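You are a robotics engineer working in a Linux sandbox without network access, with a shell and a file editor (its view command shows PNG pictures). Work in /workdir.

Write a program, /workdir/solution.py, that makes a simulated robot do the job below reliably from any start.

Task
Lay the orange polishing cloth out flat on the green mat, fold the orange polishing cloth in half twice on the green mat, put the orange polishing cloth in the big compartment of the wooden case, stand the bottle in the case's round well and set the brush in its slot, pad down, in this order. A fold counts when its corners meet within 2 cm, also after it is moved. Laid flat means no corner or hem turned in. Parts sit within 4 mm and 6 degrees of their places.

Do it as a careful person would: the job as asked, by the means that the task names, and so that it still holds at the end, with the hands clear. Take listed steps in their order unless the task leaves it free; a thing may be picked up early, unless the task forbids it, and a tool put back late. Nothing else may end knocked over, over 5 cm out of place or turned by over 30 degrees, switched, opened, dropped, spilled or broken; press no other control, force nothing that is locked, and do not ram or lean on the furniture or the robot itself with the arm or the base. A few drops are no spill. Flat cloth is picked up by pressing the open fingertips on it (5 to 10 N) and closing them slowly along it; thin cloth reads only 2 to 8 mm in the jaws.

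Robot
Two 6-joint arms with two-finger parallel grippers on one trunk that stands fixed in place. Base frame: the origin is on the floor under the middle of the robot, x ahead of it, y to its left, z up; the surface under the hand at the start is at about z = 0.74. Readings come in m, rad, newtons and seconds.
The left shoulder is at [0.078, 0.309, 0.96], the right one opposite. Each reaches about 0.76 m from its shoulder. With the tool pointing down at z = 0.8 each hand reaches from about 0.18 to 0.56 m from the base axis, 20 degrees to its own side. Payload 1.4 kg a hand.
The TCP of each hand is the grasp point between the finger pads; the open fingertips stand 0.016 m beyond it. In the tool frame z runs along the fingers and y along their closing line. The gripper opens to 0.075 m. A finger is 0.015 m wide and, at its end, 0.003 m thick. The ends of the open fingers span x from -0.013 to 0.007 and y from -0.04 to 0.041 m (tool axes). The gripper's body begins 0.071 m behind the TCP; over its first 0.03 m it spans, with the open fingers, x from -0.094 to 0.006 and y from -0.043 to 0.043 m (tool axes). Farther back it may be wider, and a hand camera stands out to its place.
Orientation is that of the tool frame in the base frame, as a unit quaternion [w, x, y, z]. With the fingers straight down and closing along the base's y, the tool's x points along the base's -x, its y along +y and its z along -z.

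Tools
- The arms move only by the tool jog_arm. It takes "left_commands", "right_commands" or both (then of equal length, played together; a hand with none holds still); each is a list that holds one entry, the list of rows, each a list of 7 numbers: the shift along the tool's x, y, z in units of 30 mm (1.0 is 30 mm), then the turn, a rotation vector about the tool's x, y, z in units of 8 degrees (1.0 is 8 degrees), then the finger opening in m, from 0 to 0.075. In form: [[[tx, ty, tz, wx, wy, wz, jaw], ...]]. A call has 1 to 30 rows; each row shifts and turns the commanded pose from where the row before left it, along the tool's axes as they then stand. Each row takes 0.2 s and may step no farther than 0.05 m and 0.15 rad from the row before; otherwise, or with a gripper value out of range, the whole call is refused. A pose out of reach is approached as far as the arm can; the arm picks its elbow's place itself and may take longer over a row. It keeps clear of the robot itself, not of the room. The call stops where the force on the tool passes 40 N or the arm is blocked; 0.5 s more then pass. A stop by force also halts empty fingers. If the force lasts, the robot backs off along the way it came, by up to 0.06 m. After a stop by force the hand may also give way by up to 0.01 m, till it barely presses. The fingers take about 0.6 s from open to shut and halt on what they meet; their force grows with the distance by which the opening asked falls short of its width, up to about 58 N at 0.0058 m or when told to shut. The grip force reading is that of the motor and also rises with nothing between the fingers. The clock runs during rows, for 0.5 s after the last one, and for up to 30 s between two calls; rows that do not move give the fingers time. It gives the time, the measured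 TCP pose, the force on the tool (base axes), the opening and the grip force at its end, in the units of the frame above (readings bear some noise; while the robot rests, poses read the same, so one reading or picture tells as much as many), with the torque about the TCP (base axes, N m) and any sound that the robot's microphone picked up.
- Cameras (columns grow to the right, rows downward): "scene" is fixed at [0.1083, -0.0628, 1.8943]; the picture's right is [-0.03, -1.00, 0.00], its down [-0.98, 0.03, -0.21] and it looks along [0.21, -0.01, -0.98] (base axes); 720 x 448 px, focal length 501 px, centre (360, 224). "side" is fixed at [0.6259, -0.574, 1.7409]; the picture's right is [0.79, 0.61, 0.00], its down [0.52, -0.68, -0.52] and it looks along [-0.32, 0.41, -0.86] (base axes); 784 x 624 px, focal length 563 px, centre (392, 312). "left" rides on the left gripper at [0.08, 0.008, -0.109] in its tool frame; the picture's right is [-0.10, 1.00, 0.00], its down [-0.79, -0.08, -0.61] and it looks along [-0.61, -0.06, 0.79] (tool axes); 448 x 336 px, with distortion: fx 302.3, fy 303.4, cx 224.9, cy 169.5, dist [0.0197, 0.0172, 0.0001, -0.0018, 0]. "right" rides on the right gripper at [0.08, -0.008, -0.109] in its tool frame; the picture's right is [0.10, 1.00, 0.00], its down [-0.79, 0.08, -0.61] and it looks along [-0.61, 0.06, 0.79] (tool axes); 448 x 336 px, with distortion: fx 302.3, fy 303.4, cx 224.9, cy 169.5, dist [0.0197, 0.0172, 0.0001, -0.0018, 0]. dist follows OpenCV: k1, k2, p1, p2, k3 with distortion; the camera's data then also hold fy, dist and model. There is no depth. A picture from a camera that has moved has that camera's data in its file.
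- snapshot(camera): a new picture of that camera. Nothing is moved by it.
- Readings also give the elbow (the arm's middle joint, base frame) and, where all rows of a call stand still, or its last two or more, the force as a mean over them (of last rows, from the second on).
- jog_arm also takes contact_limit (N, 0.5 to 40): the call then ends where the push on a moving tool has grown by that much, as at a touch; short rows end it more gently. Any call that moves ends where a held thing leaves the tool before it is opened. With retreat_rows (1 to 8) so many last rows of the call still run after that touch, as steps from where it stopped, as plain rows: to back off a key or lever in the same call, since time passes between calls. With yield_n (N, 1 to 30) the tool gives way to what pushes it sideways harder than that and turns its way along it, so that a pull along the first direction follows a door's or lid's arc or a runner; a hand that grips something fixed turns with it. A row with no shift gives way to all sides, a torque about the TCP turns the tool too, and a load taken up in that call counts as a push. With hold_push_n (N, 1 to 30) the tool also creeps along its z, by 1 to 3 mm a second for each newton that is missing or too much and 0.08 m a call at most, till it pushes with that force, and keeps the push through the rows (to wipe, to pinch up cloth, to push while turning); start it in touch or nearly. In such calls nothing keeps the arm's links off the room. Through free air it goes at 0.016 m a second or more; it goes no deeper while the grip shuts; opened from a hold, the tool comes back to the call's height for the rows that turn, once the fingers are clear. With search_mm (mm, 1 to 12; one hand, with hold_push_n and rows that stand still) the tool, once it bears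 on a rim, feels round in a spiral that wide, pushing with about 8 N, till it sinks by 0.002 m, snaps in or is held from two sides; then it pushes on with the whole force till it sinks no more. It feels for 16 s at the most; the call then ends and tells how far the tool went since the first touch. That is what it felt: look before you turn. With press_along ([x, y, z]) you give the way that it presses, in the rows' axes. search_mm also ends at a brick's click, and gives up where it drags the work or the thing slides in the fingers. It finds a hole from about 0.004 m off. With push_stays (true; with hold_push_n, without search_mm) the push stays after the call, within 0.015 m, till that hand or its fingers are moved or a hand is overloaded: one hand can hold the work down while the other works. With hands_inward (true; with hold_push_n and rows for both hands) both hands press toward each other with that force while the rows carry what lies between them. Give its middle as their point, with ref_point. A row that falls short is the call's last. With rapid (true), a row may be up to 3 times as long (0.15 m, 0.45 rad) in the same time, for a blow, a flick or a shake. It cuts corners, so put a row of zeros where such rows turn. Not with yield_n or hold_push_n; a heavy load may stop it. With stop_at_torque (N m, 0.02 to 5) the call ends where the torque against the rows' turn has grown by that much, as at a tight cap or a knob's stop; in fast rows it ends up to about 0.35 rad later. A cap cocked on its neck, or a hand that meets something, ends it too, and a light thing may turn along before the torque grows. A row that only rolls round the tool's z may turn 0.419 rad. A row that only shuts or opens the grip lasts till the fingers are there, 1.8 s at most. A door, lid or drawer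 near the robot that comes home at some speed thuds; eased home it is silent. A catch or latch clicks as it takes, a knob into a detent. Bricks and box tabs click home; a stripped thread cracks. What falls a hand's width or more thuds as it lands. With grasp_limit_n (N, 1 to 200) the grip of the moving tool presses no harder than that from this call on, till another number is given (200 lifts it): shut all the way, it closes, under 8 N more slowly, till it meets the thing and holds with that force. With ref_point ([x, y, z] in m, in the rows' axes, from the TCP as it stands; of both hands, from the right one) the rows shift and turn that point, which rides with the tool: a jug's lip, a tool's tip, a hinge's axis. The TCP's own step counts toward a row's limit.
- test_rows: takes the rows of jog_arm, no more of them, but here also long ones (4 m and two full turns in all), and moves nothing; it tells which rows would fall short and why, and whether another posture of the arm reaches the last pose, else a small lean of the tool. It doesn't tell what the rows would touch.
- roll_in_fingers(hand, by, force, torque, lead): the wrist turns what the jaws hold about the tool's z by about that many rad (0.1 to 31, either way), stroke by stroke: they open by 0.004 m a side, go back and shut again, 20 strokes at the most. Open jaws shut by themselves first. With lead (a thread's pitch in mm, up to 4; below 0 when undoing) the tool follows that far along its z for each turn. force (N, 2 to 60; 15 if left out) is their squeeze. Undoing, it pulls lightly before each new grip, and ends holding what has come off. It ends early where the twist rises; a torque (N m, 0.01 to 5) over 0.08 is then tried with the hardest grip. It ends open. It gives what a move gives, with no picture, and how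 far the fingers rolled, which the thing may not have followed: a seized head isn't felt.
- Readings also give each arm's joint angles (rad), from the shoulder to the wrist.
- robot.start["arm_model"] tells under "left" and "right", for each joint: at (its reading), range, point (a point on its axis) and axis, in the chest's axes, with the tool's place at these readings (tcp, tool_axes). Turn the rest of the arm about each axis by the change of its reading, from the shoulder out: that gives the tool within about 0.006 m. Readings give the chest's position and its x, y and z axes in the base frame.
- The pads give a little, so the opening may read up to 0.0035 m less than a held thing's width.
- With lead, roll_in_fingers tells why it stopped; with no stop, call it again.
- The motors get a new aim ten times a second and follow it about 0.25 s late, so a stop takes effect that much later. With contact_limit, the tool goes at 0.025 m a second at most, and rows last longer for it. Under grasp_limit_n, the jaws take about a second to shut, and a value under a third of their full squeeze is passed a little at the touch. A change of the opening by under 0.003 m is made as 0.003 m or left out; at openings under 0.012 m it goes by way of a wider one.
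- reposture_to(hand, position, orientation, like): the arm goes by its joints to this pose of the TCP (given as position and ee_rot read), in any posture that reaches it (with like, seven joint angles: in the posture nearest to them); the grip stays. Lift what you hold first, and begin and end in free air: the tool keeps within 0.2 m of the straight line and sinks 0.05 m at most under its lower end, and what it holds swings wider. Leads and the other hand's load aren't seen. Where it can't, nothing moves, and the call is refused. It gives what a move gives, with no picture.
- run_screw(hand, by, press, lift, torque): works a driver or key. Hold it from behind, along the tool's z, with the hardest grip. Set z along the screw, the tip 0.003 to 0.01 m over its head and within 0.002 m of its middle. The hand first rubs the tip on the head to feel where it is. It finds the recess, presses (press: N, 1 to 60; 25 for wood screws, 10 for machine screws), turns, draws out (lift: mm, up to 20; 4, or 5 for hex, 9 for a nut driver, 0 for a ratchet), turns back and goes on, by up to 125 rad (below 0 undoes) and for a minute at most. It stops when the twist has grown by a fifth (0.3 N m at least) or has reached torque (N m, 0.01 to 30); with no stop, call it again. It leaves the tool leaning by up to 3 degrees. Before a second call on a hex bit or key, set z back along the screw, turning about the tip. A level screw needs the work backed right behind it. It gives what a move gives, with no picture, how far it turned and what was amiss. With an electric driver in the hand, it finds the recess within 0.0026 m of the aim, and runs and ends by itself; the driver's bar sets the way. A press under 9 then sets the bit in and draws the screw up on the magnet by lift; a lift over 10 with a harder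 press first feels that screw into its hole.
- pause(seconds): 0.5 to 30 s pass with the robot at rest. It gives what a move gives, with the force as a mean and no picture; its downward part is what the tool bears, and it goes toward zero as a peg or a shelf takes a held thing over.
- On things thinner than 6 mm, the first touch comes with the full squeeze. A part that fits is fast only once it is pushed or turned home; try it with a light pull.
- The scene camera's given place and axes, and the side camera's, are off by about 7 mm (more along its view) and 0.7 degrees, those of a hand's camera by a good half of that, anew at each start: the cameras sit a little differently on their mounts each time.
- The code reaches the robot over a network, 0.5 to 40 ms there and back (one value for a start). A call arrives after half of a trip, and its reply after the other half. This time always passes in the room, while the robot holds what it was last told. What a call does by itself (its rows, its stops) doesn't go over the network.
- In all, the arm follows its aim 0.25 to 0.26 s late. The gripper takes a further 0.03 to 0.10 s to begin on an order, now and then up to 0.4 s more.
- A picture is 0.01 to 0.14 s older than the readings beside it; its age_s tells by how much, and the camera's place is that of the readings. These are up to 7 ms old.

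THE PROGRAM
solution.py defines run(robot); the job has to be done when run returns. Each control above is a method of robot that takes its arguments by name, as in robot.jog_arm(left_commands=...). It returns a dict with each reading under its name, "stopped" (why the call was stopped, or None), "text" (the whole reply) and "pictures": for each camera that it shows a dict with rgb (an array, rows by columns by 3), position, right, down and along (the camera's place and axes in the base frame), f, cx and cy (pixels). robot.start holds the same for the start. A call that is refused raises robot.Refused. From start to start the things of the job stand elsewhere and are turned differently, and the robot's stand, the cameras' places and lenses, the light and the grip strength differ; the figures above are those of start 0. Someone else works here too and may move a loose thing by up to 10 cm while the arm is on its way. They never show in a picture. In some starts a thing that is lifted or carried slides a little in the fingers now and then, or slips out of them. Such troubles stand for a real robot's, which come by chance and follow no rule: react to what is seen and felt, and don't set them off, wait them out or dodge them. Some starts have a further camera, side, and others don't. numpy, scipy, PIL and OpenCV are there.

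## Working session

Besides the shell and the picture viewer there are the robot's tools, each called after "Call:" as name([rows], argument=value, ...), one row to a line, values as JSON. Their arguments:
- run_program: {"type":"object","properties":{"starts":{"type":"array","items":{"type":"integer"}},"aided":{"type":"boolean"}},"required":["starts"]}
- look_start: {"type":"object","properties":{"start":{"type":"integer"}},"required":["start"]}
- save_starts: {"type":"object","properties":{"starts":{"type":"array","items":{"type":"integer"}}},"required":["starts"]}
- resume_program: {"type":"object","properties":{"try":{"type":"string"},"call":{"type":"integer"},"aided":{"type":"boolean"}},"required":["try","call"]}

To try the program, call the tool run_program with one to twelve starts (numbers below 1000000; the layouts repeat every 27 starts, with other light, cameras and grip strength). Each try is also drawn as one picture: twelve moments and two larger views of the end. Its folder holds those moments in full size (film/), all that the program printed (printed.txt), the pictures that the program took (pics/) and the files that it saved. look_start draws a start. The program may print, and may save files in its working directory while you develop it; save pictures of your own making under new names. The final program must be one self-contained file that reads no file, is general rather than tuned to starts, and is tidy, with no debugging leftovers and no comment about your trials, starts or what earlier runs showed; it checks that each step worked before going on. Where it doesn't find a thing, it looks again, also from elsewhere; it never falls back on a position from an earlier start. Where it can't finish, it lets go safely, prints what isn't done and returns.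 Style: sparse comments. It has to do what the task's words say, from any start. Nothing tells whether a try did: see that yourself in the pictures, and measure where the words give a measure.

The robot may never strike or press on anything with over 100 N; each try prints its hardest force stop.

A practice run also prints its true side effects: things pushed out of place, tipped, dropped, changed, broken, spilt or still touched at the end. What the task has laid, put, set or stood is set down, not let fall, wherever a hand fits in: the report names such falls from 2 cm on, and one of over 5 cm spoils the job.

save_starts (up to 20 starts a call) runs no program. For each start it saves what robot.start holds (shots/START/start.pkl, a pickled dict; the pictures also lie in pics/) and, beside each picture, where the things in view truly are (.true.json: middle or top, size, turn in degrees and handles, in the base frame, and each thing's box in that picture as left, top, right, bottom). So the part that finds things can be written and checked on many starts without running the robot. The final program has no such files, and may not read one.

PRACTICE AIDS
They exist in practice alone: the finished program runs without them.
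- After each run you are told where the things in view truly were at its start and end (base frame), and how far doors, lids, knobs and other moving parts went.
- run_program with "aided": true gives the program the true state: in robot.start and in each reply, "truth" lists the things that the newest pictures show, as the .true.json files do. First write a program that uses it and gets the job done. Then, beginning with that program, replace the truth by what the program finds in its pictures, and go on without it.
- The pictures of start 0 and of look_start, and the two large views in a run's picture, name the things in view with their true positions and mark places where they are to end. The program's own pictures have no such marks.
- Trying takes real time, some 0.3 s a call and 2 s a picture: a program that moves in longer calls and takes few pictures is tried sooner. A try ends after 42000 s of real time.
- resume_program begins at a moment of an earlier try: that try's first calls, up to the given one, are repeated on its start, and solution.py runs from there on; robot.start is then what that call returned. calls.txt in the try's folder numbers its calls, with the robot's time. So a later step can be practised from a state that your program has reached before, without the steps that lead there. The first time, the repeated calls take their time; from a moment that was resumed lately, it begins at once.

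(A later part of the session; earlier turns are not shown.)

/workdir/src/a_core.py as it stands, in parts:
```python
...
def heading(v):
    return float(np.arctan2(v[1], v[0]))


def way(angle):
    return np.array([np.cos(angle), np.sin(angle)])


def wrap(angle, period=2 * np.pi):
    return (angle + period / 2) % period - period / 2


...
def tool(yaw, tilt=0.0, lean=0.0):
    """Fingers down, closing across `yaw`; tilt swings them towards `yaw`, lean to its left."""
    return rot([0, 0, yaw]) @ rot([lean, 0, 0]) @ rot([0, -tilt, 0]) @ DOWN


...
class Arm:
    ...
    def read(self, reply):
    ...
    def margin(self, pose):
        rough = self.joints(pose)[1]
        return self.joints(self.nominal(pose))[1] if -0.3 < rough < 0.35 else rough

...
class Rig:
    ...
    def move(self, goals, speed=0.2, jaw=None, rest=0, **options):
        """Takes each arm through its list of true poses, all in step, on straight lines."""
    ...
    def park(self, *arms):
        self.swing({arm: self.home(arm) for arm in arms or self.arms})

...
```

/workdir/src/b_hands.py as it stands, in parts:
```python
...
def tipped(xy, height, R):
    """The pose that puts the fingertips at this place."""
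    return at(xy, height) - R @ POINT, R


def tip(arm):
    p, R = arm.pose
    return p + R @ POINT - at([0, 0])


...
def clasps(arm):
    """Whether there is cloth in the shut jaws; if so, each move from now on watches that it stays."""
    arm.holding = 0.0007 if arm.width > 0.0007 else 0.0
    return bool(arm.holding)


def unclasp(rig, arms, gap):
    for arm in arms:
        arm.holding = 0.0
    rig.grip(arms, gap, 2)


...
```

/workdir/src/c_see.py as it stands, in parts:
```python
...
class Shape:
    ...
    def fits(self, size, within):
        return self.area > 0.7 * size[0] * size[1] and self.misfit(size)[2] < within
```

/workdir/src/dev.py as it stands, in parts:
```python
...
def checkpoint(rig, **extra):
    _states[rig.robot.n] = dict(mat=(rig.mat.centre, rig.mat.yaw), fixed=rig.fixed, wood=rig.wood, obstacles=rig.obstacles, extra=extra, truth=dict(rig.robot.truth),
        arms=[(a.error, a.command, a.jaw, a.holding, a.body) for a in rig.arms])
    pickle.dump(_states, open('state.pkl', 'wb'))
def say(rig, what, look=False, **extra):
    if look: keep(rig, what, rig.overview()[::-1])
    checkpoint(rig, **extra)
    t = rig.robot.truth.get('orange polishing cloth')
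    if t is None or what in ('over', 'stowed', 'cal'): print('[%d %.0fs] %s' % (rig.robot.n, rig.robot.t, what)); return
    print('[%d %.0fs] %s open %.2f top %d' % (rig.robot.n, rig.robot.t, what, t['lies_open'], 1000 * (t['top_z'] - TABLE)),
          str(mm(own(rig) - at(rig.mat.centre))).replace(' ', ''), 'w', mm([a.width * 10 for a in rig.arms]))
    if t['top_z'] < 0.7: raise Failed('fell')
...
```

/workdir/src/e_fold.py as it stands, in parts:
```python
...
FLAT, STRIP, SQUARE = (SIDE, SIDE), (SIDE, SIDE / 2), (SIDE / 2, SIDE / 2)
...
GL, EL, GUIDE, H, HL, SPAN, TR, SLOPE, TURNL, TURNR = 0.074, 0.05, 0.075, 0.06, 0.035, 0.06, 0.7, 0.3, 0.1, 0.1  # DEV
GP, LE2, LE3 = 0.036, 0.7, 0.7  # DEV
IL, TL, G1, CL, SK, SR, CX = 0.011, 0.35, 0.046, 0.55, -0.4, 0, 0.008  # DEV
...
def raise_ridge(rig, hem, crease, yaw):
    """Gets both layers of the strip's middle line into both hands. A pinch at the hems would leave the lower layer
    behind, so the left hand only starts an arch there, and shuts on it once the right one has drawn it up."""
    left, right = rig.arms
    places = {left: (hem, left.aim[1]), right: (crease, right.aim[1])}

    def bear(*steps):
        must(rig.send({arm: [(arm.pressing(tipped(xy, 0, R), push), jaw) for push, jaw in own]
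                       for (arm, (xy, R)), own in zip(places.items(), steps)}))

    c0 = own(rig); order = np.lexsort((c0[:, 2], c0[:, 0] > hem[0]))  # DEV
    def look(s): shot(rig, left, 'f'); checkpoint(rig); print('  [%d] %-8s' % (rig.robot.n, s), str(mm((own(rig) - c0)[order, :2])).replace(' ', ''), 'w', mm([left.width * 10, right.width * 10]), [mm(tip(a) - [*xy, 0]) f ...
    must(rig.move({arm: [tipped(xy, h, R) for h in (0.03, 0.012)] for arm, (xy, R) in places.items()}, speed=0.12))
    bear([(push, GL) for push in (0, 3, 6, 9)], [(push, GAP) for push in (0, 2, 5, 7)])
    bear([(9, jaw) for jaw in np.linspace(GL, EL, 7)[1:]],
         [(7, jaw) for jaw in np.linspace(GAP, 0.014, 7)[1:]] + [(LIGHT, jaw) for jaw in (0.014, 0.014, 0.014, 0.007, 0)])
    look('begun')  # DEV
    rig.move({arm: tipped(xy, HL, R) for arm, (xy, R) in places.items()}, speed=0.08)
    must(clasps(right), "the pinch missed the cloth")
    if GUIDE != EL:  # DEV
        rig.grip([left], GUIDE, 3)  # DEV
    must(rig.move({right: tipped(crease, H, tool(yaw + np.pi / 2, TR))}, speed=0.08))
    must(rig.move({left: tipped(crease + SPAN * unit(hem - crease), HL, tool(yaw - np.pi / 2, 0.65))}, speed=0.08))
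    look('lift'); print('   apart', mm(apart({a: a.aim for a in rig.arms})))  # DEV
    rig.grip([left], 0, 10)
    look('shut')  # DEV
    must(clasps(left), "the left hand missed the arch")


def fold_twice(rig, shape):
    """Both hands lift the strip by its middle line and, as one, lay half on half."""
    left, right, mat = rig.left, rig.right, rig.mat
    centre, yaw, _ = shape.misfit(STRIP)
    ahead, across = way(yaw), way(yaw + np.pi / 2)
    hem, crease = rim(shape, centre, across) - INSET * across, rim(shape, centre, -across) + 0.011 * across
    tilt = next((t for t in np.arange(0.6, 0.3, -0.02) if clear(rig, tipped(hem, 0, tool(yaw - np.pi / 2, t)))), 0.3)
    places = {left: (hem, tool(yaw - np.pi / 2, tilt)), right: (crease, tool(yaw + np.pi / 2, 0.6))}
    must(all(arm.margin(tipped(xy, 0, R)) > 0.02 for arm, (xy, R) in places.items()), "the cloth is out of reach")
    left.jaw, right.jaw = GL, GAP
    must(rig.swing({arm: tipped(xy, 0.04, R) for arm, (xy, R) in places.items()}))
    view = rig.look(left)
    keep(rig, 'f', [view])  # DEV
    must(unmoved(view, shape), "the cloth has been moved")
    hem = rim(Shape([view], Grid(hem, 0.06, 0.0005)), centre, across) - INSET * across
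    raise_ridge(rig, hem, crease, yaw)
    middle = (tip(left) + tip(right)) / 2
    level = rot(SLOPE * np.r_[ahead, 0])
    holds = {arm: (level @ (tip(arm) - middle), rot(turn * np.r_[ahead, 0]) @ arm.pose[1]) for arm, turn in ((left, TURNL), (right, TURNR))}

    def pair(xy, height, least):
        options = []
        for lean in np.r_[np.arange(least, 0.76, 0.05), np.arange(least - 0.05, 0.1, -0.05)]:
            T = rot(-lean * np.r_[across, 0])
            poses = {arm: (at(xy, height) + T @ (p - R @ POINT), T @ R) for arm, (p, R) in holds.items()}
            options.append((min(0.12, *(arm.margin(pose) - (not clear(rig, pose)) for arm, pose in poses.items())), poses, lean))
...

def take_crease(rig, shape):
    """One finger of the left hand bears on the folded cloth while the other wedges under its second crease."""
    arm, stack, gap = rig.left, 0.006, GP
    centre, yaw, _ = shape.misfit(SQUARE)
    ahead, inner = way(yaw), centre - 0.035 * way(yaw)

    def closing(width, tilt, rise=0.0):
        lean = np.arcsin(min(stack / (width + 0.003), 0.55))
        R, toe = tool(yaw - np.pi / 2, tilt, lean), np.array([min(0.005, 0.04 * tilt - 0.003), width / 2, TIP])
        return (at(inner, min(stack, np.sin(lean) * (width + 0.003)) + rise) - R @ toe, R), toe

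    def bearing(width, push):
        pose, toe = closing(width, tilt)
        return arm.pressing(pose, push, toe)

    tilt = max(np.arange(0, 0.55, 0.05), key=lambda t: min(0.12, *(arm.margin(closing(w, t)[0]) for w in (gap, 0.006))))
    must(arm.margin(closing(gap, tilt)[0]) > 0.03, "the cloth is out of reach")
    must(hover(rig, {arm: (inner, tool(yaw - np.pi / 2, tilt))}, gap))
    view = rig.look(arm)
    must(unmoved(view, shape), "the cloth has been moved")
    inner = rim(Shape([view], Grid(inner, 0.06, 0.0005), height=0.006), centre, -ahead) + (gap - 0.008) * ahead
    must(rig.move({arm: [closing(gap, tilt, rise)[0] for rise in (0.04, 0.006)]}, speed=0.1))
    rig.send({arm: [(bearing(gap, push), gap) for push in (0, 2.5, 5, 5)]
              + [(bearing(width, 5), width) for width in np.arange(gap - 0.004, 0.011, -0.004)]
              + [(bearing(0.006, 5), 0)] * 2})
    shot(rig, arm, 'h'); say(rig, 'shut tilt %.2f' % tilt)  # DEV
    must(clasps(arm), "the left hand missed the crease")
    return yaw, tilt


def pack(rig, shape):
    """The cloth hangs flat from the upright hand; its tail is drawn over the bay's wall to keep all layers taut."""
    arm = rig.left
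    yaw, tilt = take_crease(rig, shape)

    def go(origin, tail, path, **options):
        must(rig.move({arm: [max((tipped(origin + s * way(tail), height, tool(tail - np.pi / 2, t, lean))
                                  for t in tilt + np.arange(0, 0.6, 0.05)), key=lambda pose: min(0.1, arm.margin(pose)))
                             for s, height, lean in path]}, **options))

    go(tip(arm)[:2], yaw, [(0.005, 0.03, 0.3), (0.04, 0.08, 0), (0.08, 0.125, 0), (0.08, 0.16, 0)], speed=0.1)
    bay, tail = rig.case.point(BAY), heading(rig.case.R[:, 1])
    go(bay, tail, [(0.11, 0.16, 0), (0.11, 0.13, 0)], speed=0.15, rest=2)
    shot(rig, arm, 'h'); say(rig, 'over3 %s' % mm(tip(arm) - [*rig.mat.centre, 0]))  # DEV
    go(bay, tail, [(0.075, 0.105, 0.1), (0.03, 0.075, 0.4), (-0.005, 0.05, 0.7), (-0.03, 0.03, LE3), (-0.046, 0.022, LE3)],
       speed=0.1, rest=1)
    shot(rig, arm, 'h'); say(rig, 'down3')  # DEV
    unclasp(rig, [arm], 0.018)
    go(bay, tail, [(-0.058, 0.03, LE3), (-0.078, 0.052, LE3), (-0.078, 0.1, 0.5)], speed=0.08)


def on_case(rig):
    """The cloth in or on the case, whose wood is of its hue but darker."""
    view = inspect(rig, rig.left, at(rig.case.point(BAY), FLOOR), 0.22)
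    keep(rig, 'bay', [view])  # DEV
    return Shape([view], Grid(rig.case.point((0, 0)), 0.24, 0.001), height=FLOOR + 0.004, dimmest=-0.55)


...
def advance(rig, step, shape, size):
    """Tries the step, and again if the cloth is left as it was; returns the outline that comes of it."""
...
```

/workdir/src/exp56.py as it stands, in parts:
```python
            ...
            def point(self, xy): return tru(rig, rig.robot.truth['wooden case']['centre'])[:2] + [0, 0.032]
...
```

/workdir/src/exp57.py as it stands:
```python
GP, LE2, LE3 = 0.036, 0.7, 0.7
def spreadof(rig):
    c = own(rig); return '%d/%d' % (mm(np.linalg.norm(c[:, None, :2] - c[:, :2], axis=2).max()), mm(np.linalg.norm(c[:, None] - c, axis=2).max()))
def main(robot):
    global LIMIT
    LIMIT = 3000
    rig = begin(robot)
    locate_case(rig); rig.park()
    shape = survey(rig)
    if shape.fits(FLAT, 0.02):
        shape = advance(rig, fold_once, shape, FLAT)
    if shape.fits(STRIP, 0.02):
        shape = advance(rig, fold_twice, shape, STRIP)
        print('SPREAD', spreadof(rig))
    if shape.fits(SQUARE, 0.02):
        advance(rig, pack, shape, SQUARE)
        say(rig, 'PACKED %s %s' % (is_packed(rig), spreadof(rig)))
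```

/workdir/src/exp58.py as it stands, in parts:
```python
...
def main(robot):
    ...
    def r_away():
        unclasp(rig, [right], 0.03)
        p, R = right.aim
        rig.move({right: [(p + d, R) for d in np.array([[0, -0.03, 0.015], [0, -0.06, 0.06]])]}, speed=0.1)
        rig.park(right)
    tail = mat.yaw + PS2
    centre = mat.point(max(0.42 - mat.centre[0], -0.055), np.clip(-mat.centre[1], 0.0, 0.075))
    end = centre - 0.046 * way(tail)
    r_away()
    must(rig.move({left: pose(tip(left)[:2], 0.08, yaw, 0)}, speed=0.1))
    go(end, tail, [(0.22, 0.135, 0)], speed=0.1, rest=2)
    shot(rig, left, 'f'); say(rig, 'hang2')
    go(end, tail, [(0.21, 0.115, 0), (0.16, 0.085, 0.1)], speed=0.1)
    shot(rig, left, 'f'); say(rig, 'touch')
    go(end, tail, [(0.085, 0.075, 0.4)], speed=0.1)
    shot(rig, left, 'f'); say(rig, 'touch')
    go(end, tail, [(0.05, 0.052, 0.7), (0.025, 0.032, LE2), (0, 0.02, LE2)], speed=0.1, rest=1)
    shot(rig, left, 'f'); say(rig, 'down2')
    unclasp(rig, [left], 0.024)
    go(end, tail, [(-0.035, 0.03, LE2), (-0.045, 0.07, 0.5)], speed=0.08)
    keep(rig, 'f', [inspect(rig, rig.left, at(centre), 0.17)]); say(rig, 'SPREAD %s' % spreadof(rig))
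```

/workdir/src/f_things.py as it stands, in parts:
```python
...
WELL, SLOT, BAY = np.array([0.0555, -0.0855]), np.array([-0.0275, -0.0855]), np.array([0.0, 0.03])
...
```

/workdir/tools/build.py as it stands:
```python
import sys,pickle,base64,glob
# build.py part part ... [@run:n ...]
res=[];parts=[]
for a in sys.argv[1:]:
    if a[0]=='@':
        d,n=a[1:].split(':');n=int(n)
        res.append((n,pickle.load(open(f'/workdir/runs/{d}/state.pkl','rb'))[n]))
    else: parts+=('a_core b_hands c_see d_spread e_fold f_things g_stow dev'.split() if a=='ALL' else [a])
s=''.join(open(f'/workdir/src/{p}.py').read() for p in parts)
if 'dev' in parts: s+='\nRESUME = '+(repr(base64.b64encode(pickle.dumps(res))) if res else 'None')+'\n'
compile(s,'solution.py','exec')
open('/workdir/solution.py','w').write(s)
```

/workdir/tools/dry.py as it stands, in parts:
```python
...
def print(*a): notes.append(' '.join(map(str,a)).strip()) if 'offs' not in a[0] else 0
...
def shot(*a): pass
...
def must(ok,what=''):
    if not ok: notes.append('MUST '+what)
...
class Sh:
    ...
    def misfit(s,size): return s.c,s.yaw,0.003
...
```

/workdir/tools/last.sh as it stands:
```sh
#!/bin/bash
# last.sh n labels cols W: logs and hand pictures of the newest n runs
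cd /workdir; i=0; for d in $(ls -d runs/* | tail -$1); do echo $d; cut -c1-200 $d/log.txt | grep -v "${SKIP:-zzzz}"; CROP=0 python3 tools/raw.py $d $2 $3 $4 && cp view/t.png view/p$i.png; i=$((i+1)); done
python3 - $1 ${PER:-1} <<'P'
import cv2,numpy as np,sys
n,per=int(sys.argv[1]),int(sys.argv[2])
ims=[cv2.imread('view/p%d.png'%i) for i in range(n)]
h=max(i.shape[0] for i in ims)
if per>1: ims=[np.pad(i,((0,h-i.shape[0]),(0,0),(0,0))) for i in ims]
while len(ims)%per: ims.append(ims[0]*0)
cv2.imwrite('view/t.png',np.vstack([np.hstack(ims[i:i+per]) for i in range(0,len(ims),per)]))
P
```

View /workdir/view/t.png

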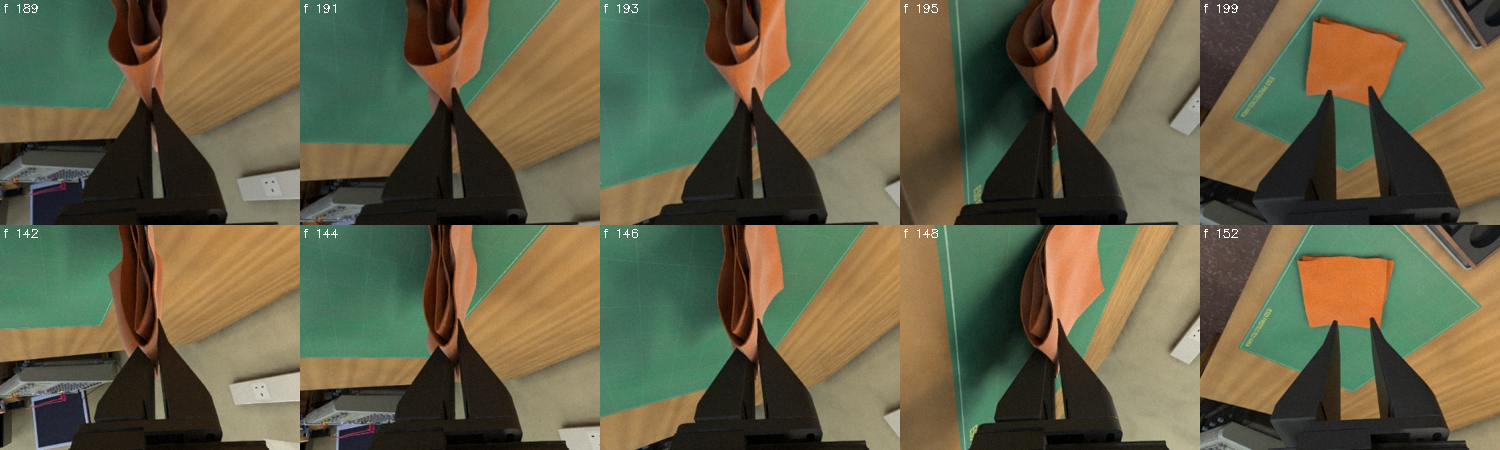

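```bash
cd /workdir && python3 - <<'P'
s=open('src/e_fold.py').read()
a=s.index('    middle = (tip(left) + tip(right)) / 2\n    level'); b=s.index('def take_crease(')
s=s[:a]+'''    unclasp(rig, [right], 0.03)
    p, R = right.aim
    must(rig.move({right: [(p + np.r_[-s * across, rise], R) for s, rise in ((0.03, 0.015), (0.06, 0.06))]}, speed=0.1))
    rig.park(right)
    draw(rig, tip(left)[:2], yaw, 0.4, [(0, 0.08, 0)])
    lay_square(rig, 0.4, 0.0)


def draw(rig, origin, tail, tilt, path, speed=0.1, rest=0):
    """Takes the left hand, a crease in its jaws, through (distance towards `tail`, height, lean)."""
    arm, poses = rig.left, []
    extras = sorted(product(np.arange(0, 0.45, 0.05), repeat=2), key=sum)
    for s, height, lean in path:
        options = [tipped(origin + s * way(tail), height, tool(tail - np.pi / 2, tilt + a, lean + b)) for a, b in extras]
        poses.append(next((pose for pose in options if arm.margin(pose) > 0.1), None) or max(options, key=arm.margin))
    must(rig.move({arm: poses}, speed=speed, rest=rest))


def lay_square(rig, tilt, extra):
    """The hems brush the mat for a stretch before the layers come to lie on each other, so none is left slack."""
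    mat = rig.mat
    tail = mat.yaw + 0.5
    end = mat.point(np.clip(0.41 - mat.centre[0], -0.055, -0.03), np.clip(-mat.centre[1], 0.0, 0.06)) - 0.046 * way(tail)
    draw(rig, end, tail, tilt, [(0.22, 0.135 + extra, 0)], rest=2)
    shot(rig, rig.left, 'f'); say(rig, 'hang2')  # DEV
    draw(rig, end, tail, tilt, [(0.21, 0.115 + extra, 0), (0.16, 0.085 + extra, 0.1), (0.1, 0.075 + extra, 0.4),
                                (0.065, 0.052 + extra / 2, 0.7), (0.035, 0.03, LE2), (0, 0.018, LE2)], rest=1)
    shot(rig, rig.left, 'f'); checkpoint(rig)  # DEV
    unclasp(rig, [rig.left], 0.022)
    draw(rig, end, tail, tilt, [(-0.035, 0.03, LE2), (-0.045, 0.07, 0.5)], speed=0.08)


'''+s[b:]
a=s.index('def pack(rig, shape):'); b=s.index('def on_case(rig):')
s=s[:a]+'''def tidy(rig, shape):
    lay_square(rig, take_crease(rig, shape), 0.012)


def pack(rig, shape):
    """The cloth hangs flat from the upright hand; its tail is drawn over the bay's wall to keep all layers taut."""
    tilt = take_crease(rig, shape)
    bay, tail = rig.case.point(BAY), heading(rig.case.R[:, 1])
    draw(rig, bay, tail, tilt, [(0.11, 0.16, 0), (0.11, 0.13, 0)], speed=0.15, rest=2)
    shot(rig, rig.left, 'h'); checkpoint(rig)  # DEV
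    draw(rig, bay, tail, tilt, [(0.075, 0.105, 0.1), (0.03, 0.075, 0.4), (-0.005, 0.05, 0.7), (-0.03, 0.03, LE3),
                                (-0.046, 0.022, LE3)], rest=1)
    unclasp(rig, [rig.left], 0.018)
    draw(rig, bay, tail, tilt, [(-0.058, 0.03, LE3), (-0.078, 0.052, LE3), (-0.078, 0.1, 0.5)], speed=0.08)


'''+s[b:]
s=s.replace('''    must(clasps(arm), "the left hand missed the crease")
    return yaw, tilt
''','''    must(arm.width > 0.0027 and clasps(arm), "the left hand missed some of the layers")
    draw(rig, tip(arm)[:2], yaw, tilt, [(0.005, 0.03, 0.3), (0.04, 0.08, 0), (0.08, 0.125, 0), (0.08, 0.16, 0)])
    return tilt
''')
s=s.replace('''    centre, yaw, _ = shape.misfit(SQUARE)
    ahead, inner =''','''    centre, yaw, _ = shape.misfit(SQUARE)
    yaw = rig.mat.yaw + 0.5 + wrap(yaw - rig.mat.yaw - 0.5, np.pi / 2)
    ahead, inner =''')
s=s.replace("GP, LE2, LE3 = 0.036, 0.7, 0.7","GP, LE2, LE3 = 0.036, 1.0, 0.7").replace("left, right, mat = rig.left, rig.right, rig.mat\n    centre, yaw, _ = shape.misfit(STRIP)","left, right = rig.arms\n    centre, yaw, _ = shape.misfit(STRIP)")
s=s.replace('"""Both hands lift the strip by its middle line and, as one, lay half on half."""','"""The left hand gets hold of the middle of the strip, lifts it and lays half on half."""')
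open('src/e_fold.py','w').write(s)
s=open('src/exp57.py').read()
s=s.replace("0.036, 0.7, 0.7","0.036, 1.0, 0.7").replace("    if shape.fits(SQUARE, 0.02):\n","    if shape.fits(SQUARE, 0.02):\n        shape = advance(rig, tidy, shape, SQUARE)\n        print('SPREAD', spreadof(rig))\n    if shape.fits(SQUARE, 0.02):\n")
open('src/exp57.py','w').write(s)
P
sed -n '/^def inspect/,/^def /p;/^def vantages/,/^def /p' src/*_things.py src/g_stow.py src/d_spread.py
python3 tools/build.py ALL exp57 $(cat tools/strip.txt) @120_start11:199 @121_start0:152
```

```text
def inspect(rig, arm, point, height=0.15):
    """A picture from the hand, taken as steeply over the point as the arm can."""
    for tilt in np.arange(-0.1, 1.0, 0.05):
        R = tool(arm.bearing(point), tilt)
        sight, p = R @ unit([-0.42, 0, 1]), point - R @ arm.lens
        pose = p + sight * (TABLE + height - (p + R @ POINT)[2]) / sight[2], R
        if arm.margin(pose) > 0.1 and clear(rig, pose):
            break
    rig.swing({arm: pose})
    return rig.look(arm)


def vantages(rig):
def vantages(rig):
    """Ever new sets of pictures: from the fixed cameras, then from the hand at several places."""
    for spot in (None, None, (0, 0.3), (0, 0.5), (0.15, 0.55), (0.15, 0.3), None):
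        if spot is None:
            rig.park()
            yield rig.overview() + [rig.look(rig.left)]
        else:
            yield [inspect(rig, rig.left, at(rig.mat.point(*spot)), 0.22)]


def locate_case(rig):
```

Call:
resume_program(try="120_start11", call=199, aided=true)

```text
start 11: the program ran to its end; ended at 408 s after 46 calls; force stops 0; side effects: none; picture: runs/122_start11/film.png
truly, at the start (base frame, m): orange polishing cloth middle [0.415, -0.523, 0.706], its own corners [[0.407, -0.431, 0.752], [0.432, -0.469, 0.741], [0.438, -0.526, 0.598], [0.376, -0.551, 0.62]], 15% lying open; green mat top [0.475, -0.105, 0.74], turned -90.0 degrees; big compartment of the wooden case top [0.435, 0.248, 0.75], turned -90.0 degrees; cleaner bottle middle [0.444, 0.488, 0.789], turned -121.0 degrees; record brush middle [0.399, 0.382, 0.76], turned -81.0 degrees; cleaning job tray middle [0.435, 0.26, 0.747], turned -90.0 degrees; wooden case middle [0.435, 0.218, 0.758], turned -90.0 degrees
truly, at the end (base frame, m): orange polishing cloth middle [0.428, 0.256, 0.753], its own corners [[0.364, 0.306, 0.764], [0.369, 0.309, 0.751], [0.367, 0.318, 0.751], [0.367, 0.315, 0.761]], 27% lying open; green mat top [0.475, -0.105, 0.74], turned -90.0 degrees; big compartment of the wooden case top [0.435, 0.248, 0.75], turned -90.0 degrees; cleaner bottle middle [0.444, 0.488, 0.789], turned -121.0 degrees; record brush middle [0.399, 0.382, 0.76], turned -81.0 degrees; wooden case middle [0.435, 0.218, 0.758], turned -90.0 degrees; cleaning job tray middle [0.435, 0.26, 0.747], turned -90.0 degrees; channel one fader middle [0.434, -0.747, 0.789], slid to 0.0 (shut 0.0, open 0.07); channel two fader middle [0.431, -0.778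, 0.789], slid to 0.008 (shut 0.0, open 0.07)
truly, parts that move: channel one fader slides from 0 (shut) to 70 (open) mm: 0 at the start, 0 to 0 on the way, 0 at the end; channel two fader slides from 0 (shut) to 70 (open) mm: 8 at the start, 8 to 8 on the way, 8 at the end
```

Call:
resume_program(try="121_start0", call=152, aided=true)

```text
start 0: the program ran to its end; ended at 368 s after 76 calls; force stops 0; side effects: none; picture: runs/123_start0/film.png
truly, at the start (base frame, m): orange polishing cloth middle [0.447, -0.444, 0.756], its own corners [[0.411, -0.342, 0.741], [0.452, -0.416, 0.741], [0.53, -0.51, 0.741], [0.487, -0.414, 0.741]], 26% lying open; green mat top [0.475, -0.155, 0.74], turned -90.0 degrees; big compartment of the wooden case top [0.435, 0.198, 0.75], turned -90.0 degrees; cleaner bottle middle [0.5, 0.435, 0.789], turned -43.0 degrees; record brush middle [0.399, 0.332, 0.76], turned -81.0 degrees; cleaning job tray middle [0.435, 0.21, 0.747], turned -90.0 degrees; wooden case middle [0.435, 0.168, 0.758], turned -90.0 degrees
truly, at the end (base frame, m): orange polishing cloth middle [0.435, 0.207, 0.753], its own corners [[0.375, 0.267, 0.756], [0.371, 0.265, 0.756], [0.372, 0.26, 0.765], [0.383, 0.263, 0.751]], 26% lying open; green mat top [0.475, -0.155, 0.74], turned -90.0 degrees; big compartment of the wooden case top [0.435, 0.198, 0.75], turned -90.0 degrees; cleaner bottle middle [0.5, 0.435, 0.789], turned -43.0 degrees; record brush middle [0.399, 0.332, 0.76], turned -81.0 degrees; wooden case middle [0.435, 0.168, 0.758], turned -90.0 degrees; cleaning job tray middle [0.435, 0.21, 0.747], turned -90.0 degrees
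```

```bash
cd /workdir; SKIP='unmoved\|apart' tools/last.sh 2 f,h,bay 6 280
```

```text
runs/122_start11
[211 348s] shut tilt 0.10 open 0.26 top 17 [[-34,135,15],[-41,138,1],[-25,139,1],[-27,139,7]] w [38, 301]
[214 354s] hang2 open 0.10 top 182 [[118,168,34],[88,152,23],[94,156,17],[103,155,19]] w [29, 301]
[223 369s] tidy [93, 116, 6] open 0.28 top 17 [[-31,138,17],[-25,132,1],[-17,137,1],[-19,139,8]] w [250, 243]
   extents [135, 131] yaw 0.48
SPREAD 14/21
[228 378s] shut tilt 0.10 open 0.26 top 16 [[-29,139,16],[-26,135,1],[-19,140,1],[-22,141,8]] w [29, 243]
[239 396s] pack None open 0.27 top 27 [[-111,411,24],[-106,414,11],[-108,423,11],[-108,420,21]] w [253, 243]
   bay 10 [141, 143] [71, 76]
[245 408s] PACKED True 12/18 open 0.27 top 27 [[-111,411,24],[-106,414,11],[-108,423,11],[-108,420,21]] w [253, 243]
runs/123_start0
[164 258s] shut tilt 0.35 open 0.26 top 19 [[-36,144,4],[-39,144,4],[-48,141,15],[-46,135,1]] w [27, 304]
  setback tidy the left hand missed some of the layers
[169 265s] tidy [92, 120, 3] open 0.27 top 15 [[-35,144,4],[-38,144,4],[-48,141,15],[-46,136,1]] w [255, 243]
   extents [131, 130] yaw 0.67
[174 274s] shut tilt 0.40 open 0.26 top 17 [[-42,144,4],[-45,144,4],[-54,140,15],[-52,135,1]] w [34, 243]
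[177 280s] hang2 open 0.08 top 171 [[83,169,16],[90,172,18],[99,182,27],[77,158,24]] w [30, 243]
[186 294s] tidy [91, 121, 4] open 0.27 top 14 [[-26,148,4],[-28,149,4],[-37,147,14],[-36,140,1]] w [251, 243]
   extents [132, 130] yaw 0.55
SPREAD 13/15
[191 304s] shut tilt 0.30 open 0.26 top 18 [[-30,148,4],[-32,149,4],[-41,146,15],[-39,140,1]] w [23, 243]
  setback pack the left hand missed some of the layers
[196 311s] pack [92, 120, 3] open 0.27 top 15 [[-30,149,4],[-32,149,4],[-40,146,15],[-38,141,1]] w [251, 243]
   extents [130, 131] yaw 0.58
[201 320s] shut tilt 0.30 open 0.26 top 16 [[-35,149,4],[-37,149,4],[-45,146,15],[-43,141,1]] w [23, 243]
  setback pack the left hand missed some of the layers
[206 326s] pack [91, 122, 3] open 0.27 top 15 [[-32,150,4],[-35,150,4],[-42,147,15],[-41,142,1]] w [251, 243]
   extents [131, 131] yaw 0.59
[211 336s] shut tilt 0.30 open 0.26 top 16 [[-38,150,4],[-40,150,4],[-49,147,15],[-45,142,1]] w [30, 243]
[222 354s] pack None open 0.26 top 25 [[-100,422,16],[-104,420,16],[-103,415,25],[-92,418,11]] w [247, 243]
   bay 10 [137, 135] [74, 74]
[228 368s] PACKED True 12/18 open 0.26 top 25 [[-100,422,16],[-104,420,16],[-103,415,25],[-92,418,11]] w [247, 243]
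```

View /workdir/view/t.png

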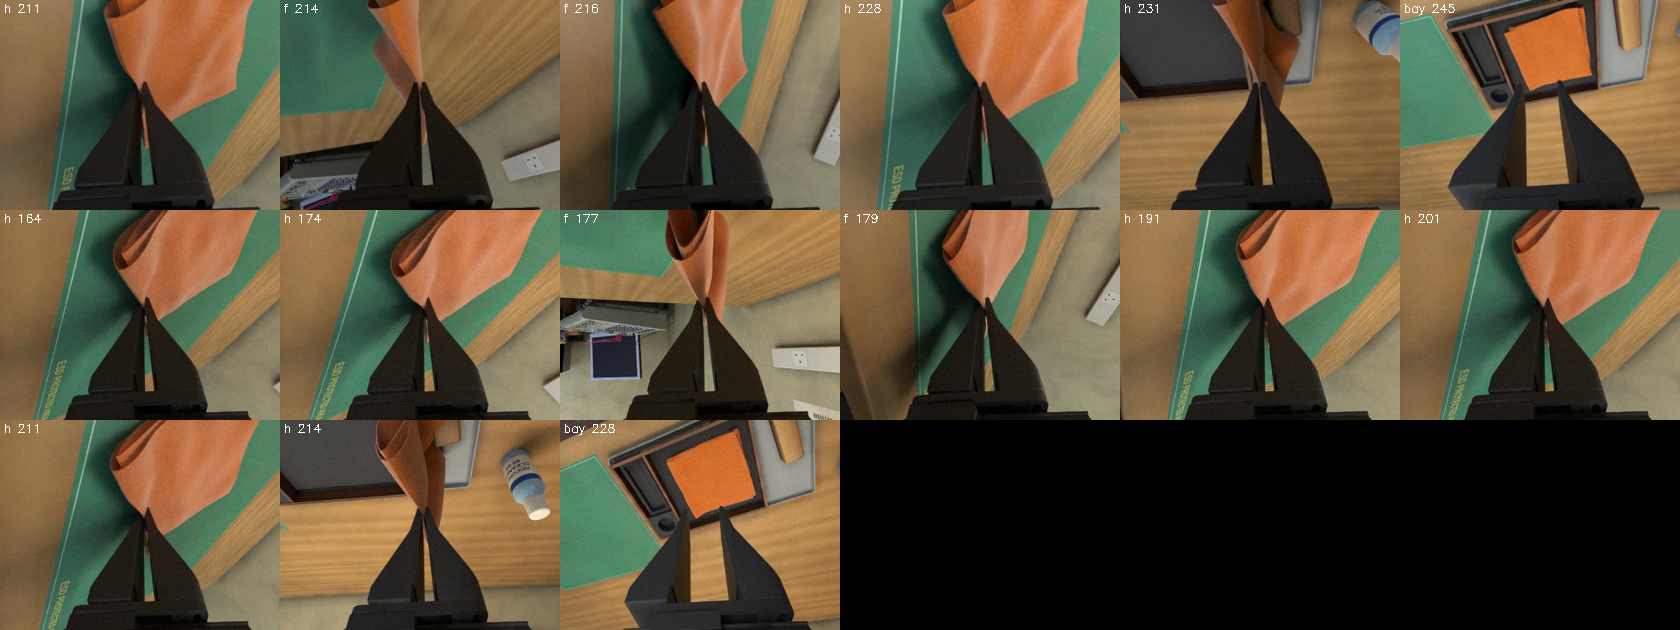

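```bash
cd /workdir && sed -i 's/must(arm.width > 0.0027 and clasps(arm)/must(arm.width > 0.0021 and clasps(arm)/' src/e_fold.py && cat src/d_spread.py; cat src/exp19.py
```

```text
# ---------------------------------------------------------------- spreading the cloth

HEM = 0.008
ONE_LAYER = 0.0025


def survey(rig):
    views = rig.overview()
    shape = Shape(views, Grid(rig.mat.point(0, -0.1), 0.48, 0.0015), rig.obstacles)
    keep(rig, 'survey', views)  # DEV
    return shape


def lane(rig):
    """Where across the mat both arms work best."""
    return np.clip(-rig.mat.centre[1], -0.035, 0.035)


def inside(xy, inward, closing, gap):
    """The spot nearest to a corner at which both open fingertips stand on the cloth."""
    sides = [way(heading(inward) + turn) for turn in (-np.pi / 4, np.pi / 4)]
    return xy + sum(u * (HEM + 0.003 * abs(cross(u, closing)) + gap / 2 * abs(u @ closing)) for u in sides)


def closer(rig, arm, xy, inward, within=0.015):
    """The corner near `xy` as the hand's camera shows it, or None if there is no cloth there."""
    view = rig.look(arm)
    close = Shape([view], Grid(xy, 0.09, 0.0007), rig.obstacles)
    keep(rig, 'close', [view], xy=xy, corner=True)  # DEV
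    if close.area < 0.001 or np.linalg.norm(close.ring - xy, axis=1).min() > within + 0.005:
        return None
    for c in close.corners:
        if norm(c.xy - xy) < within and c.known > 0.5 and c.blunt < 0.01:
            return c.xy, c.inward
    return close.ring[np.argmin(np.linalg.norm(close.ring - xy, axis=1))], inward


def take(rig, corners, gap=GAP, slack=0.7, single=False):
    """Each arm pinches its corner (xy, inward, turn), the ridge being turned from the corner's middle line."""
    depth = dict.fromkeys(corners, 0.0)

    def places(arms):
        found = {}
        for arm in arms:
            xy, inward, turn = corners[arm]
            xy, ridge = xy + depth[arm] * inward, heading(inward) + turn
            R = pinch_tool(rig, arm, inside(xy, inward, way(ridge + np.pi / 2), gap), ridge, slack,
                           0.3 * (len(corners) - 1))
            if R is None:
                print('   no tool', arm.side, mm(xy - rig.mat.centre))  # DEV
                return None
            found[arm] = inside(xy, inward, R[:2, 1], gap), R
            arm.body = wrap(heading(inward) - facing(R))
        return found

    corners = dict(corners)
    for attempt in range(3):
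        arms = [arm for arm in corners if not arm.holding]
        plan = places(arms)
        if plan is None or not hover(rig, {arm: ((xy + corners[arm][0]) / 2, R) for arm, (xy, R) in plan.items()}, gap):
            return False
        for arm in arms:
            seen = closer(rig, arm, *corners[arm][:2])
            if seen is None:
                print('   not there')  # DEV
                return False
            corners[arm] = (*seen, corners[arm][2])
        plan = places(arms)
        if plan is None:
            return False
        pinch(rig, plan, gap)
        for arm in arms: d = np.linalg.norm(_data[-1]['own'][:, :2] - corners[arm][0], axis=1); print('   take', arm.side, mm(corners[arm][0] - rig.mat.centre), 'c%d miss %d' % (d.argmin(), 1000 * d.min()), 'body %.1f tilt %.2f gap %d' % (arm.body, np.arccos(-plan[arm][1][2, 2]), gap * 1000), 'w %d' % (arm.width * 1e4))  # DEV
        again = [arm for arm in arms if not arm.holding or single and attempt < 2 and arm.width > ONE_LAYER]
        if not again:
            return True
        gap += 0.01 * any(not arm.holding for arm in again)
        for arm in again:
            depth[arm] += 0.02 * bool(arm.holding)
        let_go(rig, again, gap)
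    return False


def release(rig, arms):
    let_go(rig, arms)
    rig.park(*arms)


def trail(rig, arm, length=0.33):
    """Lets the cloth hang from one hand and draws it out on the table, its tail towards the other arm."""
    mat, s = rig.mat, arm.sign
    start = mat.point(-0.10, -0.12 * s + (s < 0) * 0.04)
    start[1] = np.clip(start[1], -0.16, 0.06)
    along = unit([0.42, 0.9 * s])
    yaw = heading(-along) - arm.body
    here = tip(arm)
    carry(rig, {arm: [[*(here[:2] + start) / 2, length - 0.05, yaw], [*start, length + 0.02, yaw]]}, rest=2)
    carry(rig, {arm: [[*(start + along * 0.13), length - 0.08, yaw],
                      [*(start + along * (length + 0.04)), 0.035 + 0.015 * s, yaw]]}, speed=0.15, least=0.45)


def sweep(rig, span, path, inward, across=None, **options):
    """Takes both hands abreast through waypoints (x on the mat, height)."""
    across = lane(rig) if across is None else across
    carry(rig, {arm: [[*rig.mat.point(x, across + arm.sign * span / 2), height, -arm.sign * inward - arm.body]
                      for x, height in path] for arm in rig.arms}, **options)


def between(rig):
    return norm((tip(rig.left) - tip(rig.right))[:2])


def draw(rig, span, inward, start, end, height):
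    """Lets the cloth hang between both hands and draws it down on the mat."""
    sweep(rig, min(between(rig), span), [(0.0, 0.22)], inward, least=0.4)
    sweep(rig, span, [(start, 0.225)], inward, least=0.4, rest=2)
    say(rig, '  hang %.3f of %.3f' % (between(rig), span))  # DEV
    sweep(rig, span, [(start + 0.4 * (end - start), 0.165), (end, height)], inward, speed=0.15, least=0.4)


def lay_away(rig, inward):
    draw(rig, between(rig) + 0.012, inward, -0.16, 0.085, 0.015)


def lay_flat(rig, span):
    """Draws the cloth towards the robot; the hands touch down moving back, or the near hem would turn under."""
    draw(rig, span, np.pi / 4, min(0.18, 0.71 - rig.mat.centre[0]), -0.081, 0.027)
    sweep(rig, span, [(-0.076, 0.012), (-0.059, 0.006)], np.pi / 4, speed=0.08, least=0.4)
    places = {arm: (tip(arm)[:2], pinch_tool(rig, arm, tip(arm)[:2], facing(arm.aim[1]), 0.3, 0.3)) for arm in rig.arms}
    if all(R is not None for _, R in places.values()):
        iron(rig, places, shift=rig.mat.R[:2, :2] @ [-0.044, 0])


def first_hold(rig, shape, tried):
    for c, arm in product(shape.corners, (rig.right, rig.left)):
        fresh = all(norm(c.xy - xy) > 0.015 for xy in tried)
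        if fresh and c.known > 0.5 and pinch_tool(rig, arm, c.xy + 0.03 * c.inward, heading(c.inward)) is not None:
            tried.append(c.xy)
            return take(rig, {arm: (c.xy, c.inward, 0)}, 0.04)
    tried.clear()
    return False


def open_out(rig, holder):
    """From any hold to the farthest corner, from there to a neighbouring one; then lays the cloth down by these two.
    Returns whether its near edge is the one that was dragged, and so the clean one."""
    trail(rig, holder)
    free, shape, grip = rig.other(holder), survey(rig), tip(holder)[:2]
    far = np.linalg.norm(shape.ring - grip, axis=1)
    say(rig, 'trail %s far %.3f' % (holder.side, far.max()))  # DEV
    tails = [(c.xy, c.inward) for c in shape.corners if norm(c.xy - grip) > far.max() - 0.03]
    xy, inward = tails[0] if tails else (shape.ring[np.argmax(far)], shape.inward[np.argmax(far)])
    if not take(rig, {free: (xy, inward, 0)}, 0.036):
        return False
    lay_away(rig, np.pi / 2)
    release(rig, [holder])
    holder, free = free, holder
    shape, grip = survey(rig), tip(holder)[:2]
    say(rig, 'folded')  # DEV
    print('   corners', [(mm(c.xy - rig.mat.centre), mm(norm(c.xy - grip)), round(float(c.cost), 1), round(float(max(u @ unit(grip - c.xy) for u in c.sides)), 2), 'T' if np.linalg.norm(own(rig)[:, :2] - c.xy, axis=1).min() < 0.01 else '') for c in shape.corners[:3]])  # DEV
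    near = [c for c in shape.corners if 0.14 < norm(c.xy - grip) < 0.26 and c.xy[0] < grip[0] - 0.07]
    if not near:
        return False
    c = near[0]
    edge = max(c.sides, key=lambda u: u @ (grip - c.xy))
    clean = norm(c.xy - grip) > 0.185 and c.cost < 12 and edge @ unit(grip - c.xy) > 0.93
    if not take(rig, {free: (c.xy, c.inward, np.pi / 4 * np.sign(cross(c.inward, grip - c.xy)))}, single=True):
        return False
    clean = clean and max(arm.width for arm in rig.arms) < ONE_LAYER
    print('   clean', clean, mm(between(rig)))  # DEV
    if clean:
        lay_flat(rig, min(between(rig) + 0.025, 0.228))
    else:
        lay_away(rig, np.pi / 4)
    release(rig, rig.arms)
    return not clean


def stretch(rig, shape):
    """Drags the corners, two opposite ones at a time, to where those of the flat cloth belong."""
    centre = np.array([-0.008, lane(rig)])
    done, misfits = None, []
    for _ in range(4):
        misfits.append(shape.misfit((SIDE, SIDE))[2])
        corners, _ = shape.box()
        moves = {key: rig.mat.point(*(centre + np.array(key) * (SIDE / 2 + 0.002))) - xy for key, xy in corners.items()}
        say(rig, '  stretch misfit %d moves %d' % (1000 * misfits[-1], 1000 * max(map(norm, moves.values()))))  # DEV
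        if is_flat(rig, shape) or len(misfits) > 2 and misfits[-1] > 0.5 * misfits[-3]:
            break
        k = -done if done else max((1, -1), key=lambda k: max(moves[-k, 1] @ [-k, 1], moves[k, -1] @ [k, -1]))
        stroke(rig, {arm: (corners[key] - 0.014 * np.array(key), corners[key] - 0.014 * np.array(key) + moves[key], 3.0)
                     for arm, key in ((rig.left, (-k, 1)), (rig.right, (k, -1)))})
        shape, done = survey(rig), k
    return shape


def is_flat(rig, shape):
    centre, yaw, misfit = shape.misfit((SIDE, SIDE))
    return (misfit < 0.0065 and abs(yaw - rig.mat.yaw) < 0.12 and abs(rig.mat.local(centre)[1] - lane(rig)) < 0.02
            and (np.abs(rig.mat.local(shape.ring)) < MAT_HALF).all())


def relay(rig, shape, dragged):
    """Takes a half spread cloth by its near edge and lays it anew; turned over if that edge is in doubt."""
    corners, _ = shape.box()
    near, depth = corners[-1, 1] - corners[-1, -1], min(norm(corners[1, s] - corners[-1, s]) for s in (1, -1))
    clean = norm(near) > 0.22 and (dragged or depth > 0.24) and all(
        any(norm(c.xy - corners[-1, s]) < 0.012 and c.cost < 12 for c in shape.corners) for s in (1, -1))
    say(rig, 'relay clean %s' % clean)  # DEV
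    holds = {arm: (corners[-1, arm.sign], way(heading(near) - np.pi / 2 - arm.sign * np.pi / 4), -arm.sign * np.pi / 4)
             for arm in rig.arms}
    taken = take(rig, holds, slack=0.4)
    clean = clean and max(arm.width for arm in rig.arms) < ONE_LAYER
    if taken and clean:
        lay_flat(rig, min(between(rig) + 0.02, 0.238))
    elif taken:
        lay_away(rig, np.pi / 4)
    release(rig, rig.arms)
    return taken and not clean


def spread(rig):
    tried, relays, dragged = [], 0, False
    for _ in range(40):
        try:
            holder = next((arm for arm in rig.arms if arm.holding), None)
            if holder:
                release(rig, [rig.other(holder)])
                relays, dragged = 0, open_out(rig, holder)
                continue
            rig.park()
            shape = survey(rig)
            say(rig, 'free area %.2f stray %d' % (shape.area / SIDE ** 2, 1000 * shape.box()[1]))  # DEV
            if shape.area > 0.8 * SIDE ** 2 and shape.box()[1] < 0.012 and not dragged:
                shape = stretch(rig, shape)
            if is_flat(rig, shape):
                return shape
            if shape.area > 0.6 * SIDE ** 2 and relays < 4:
                relays, dragged = relays + 1, relay(rig, shape, dragged)
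            else:
                first_hold(rig, shape, tried)
        except Setback as slip:
            print(slip)  # DEV
            dragged = False
    raise Failed("the cloth would not lie flat")
def main(robot):
    rig = begin(robot)
    stow(rig, Bottle)
    stow(rig, Brush)
    rig.park()
```

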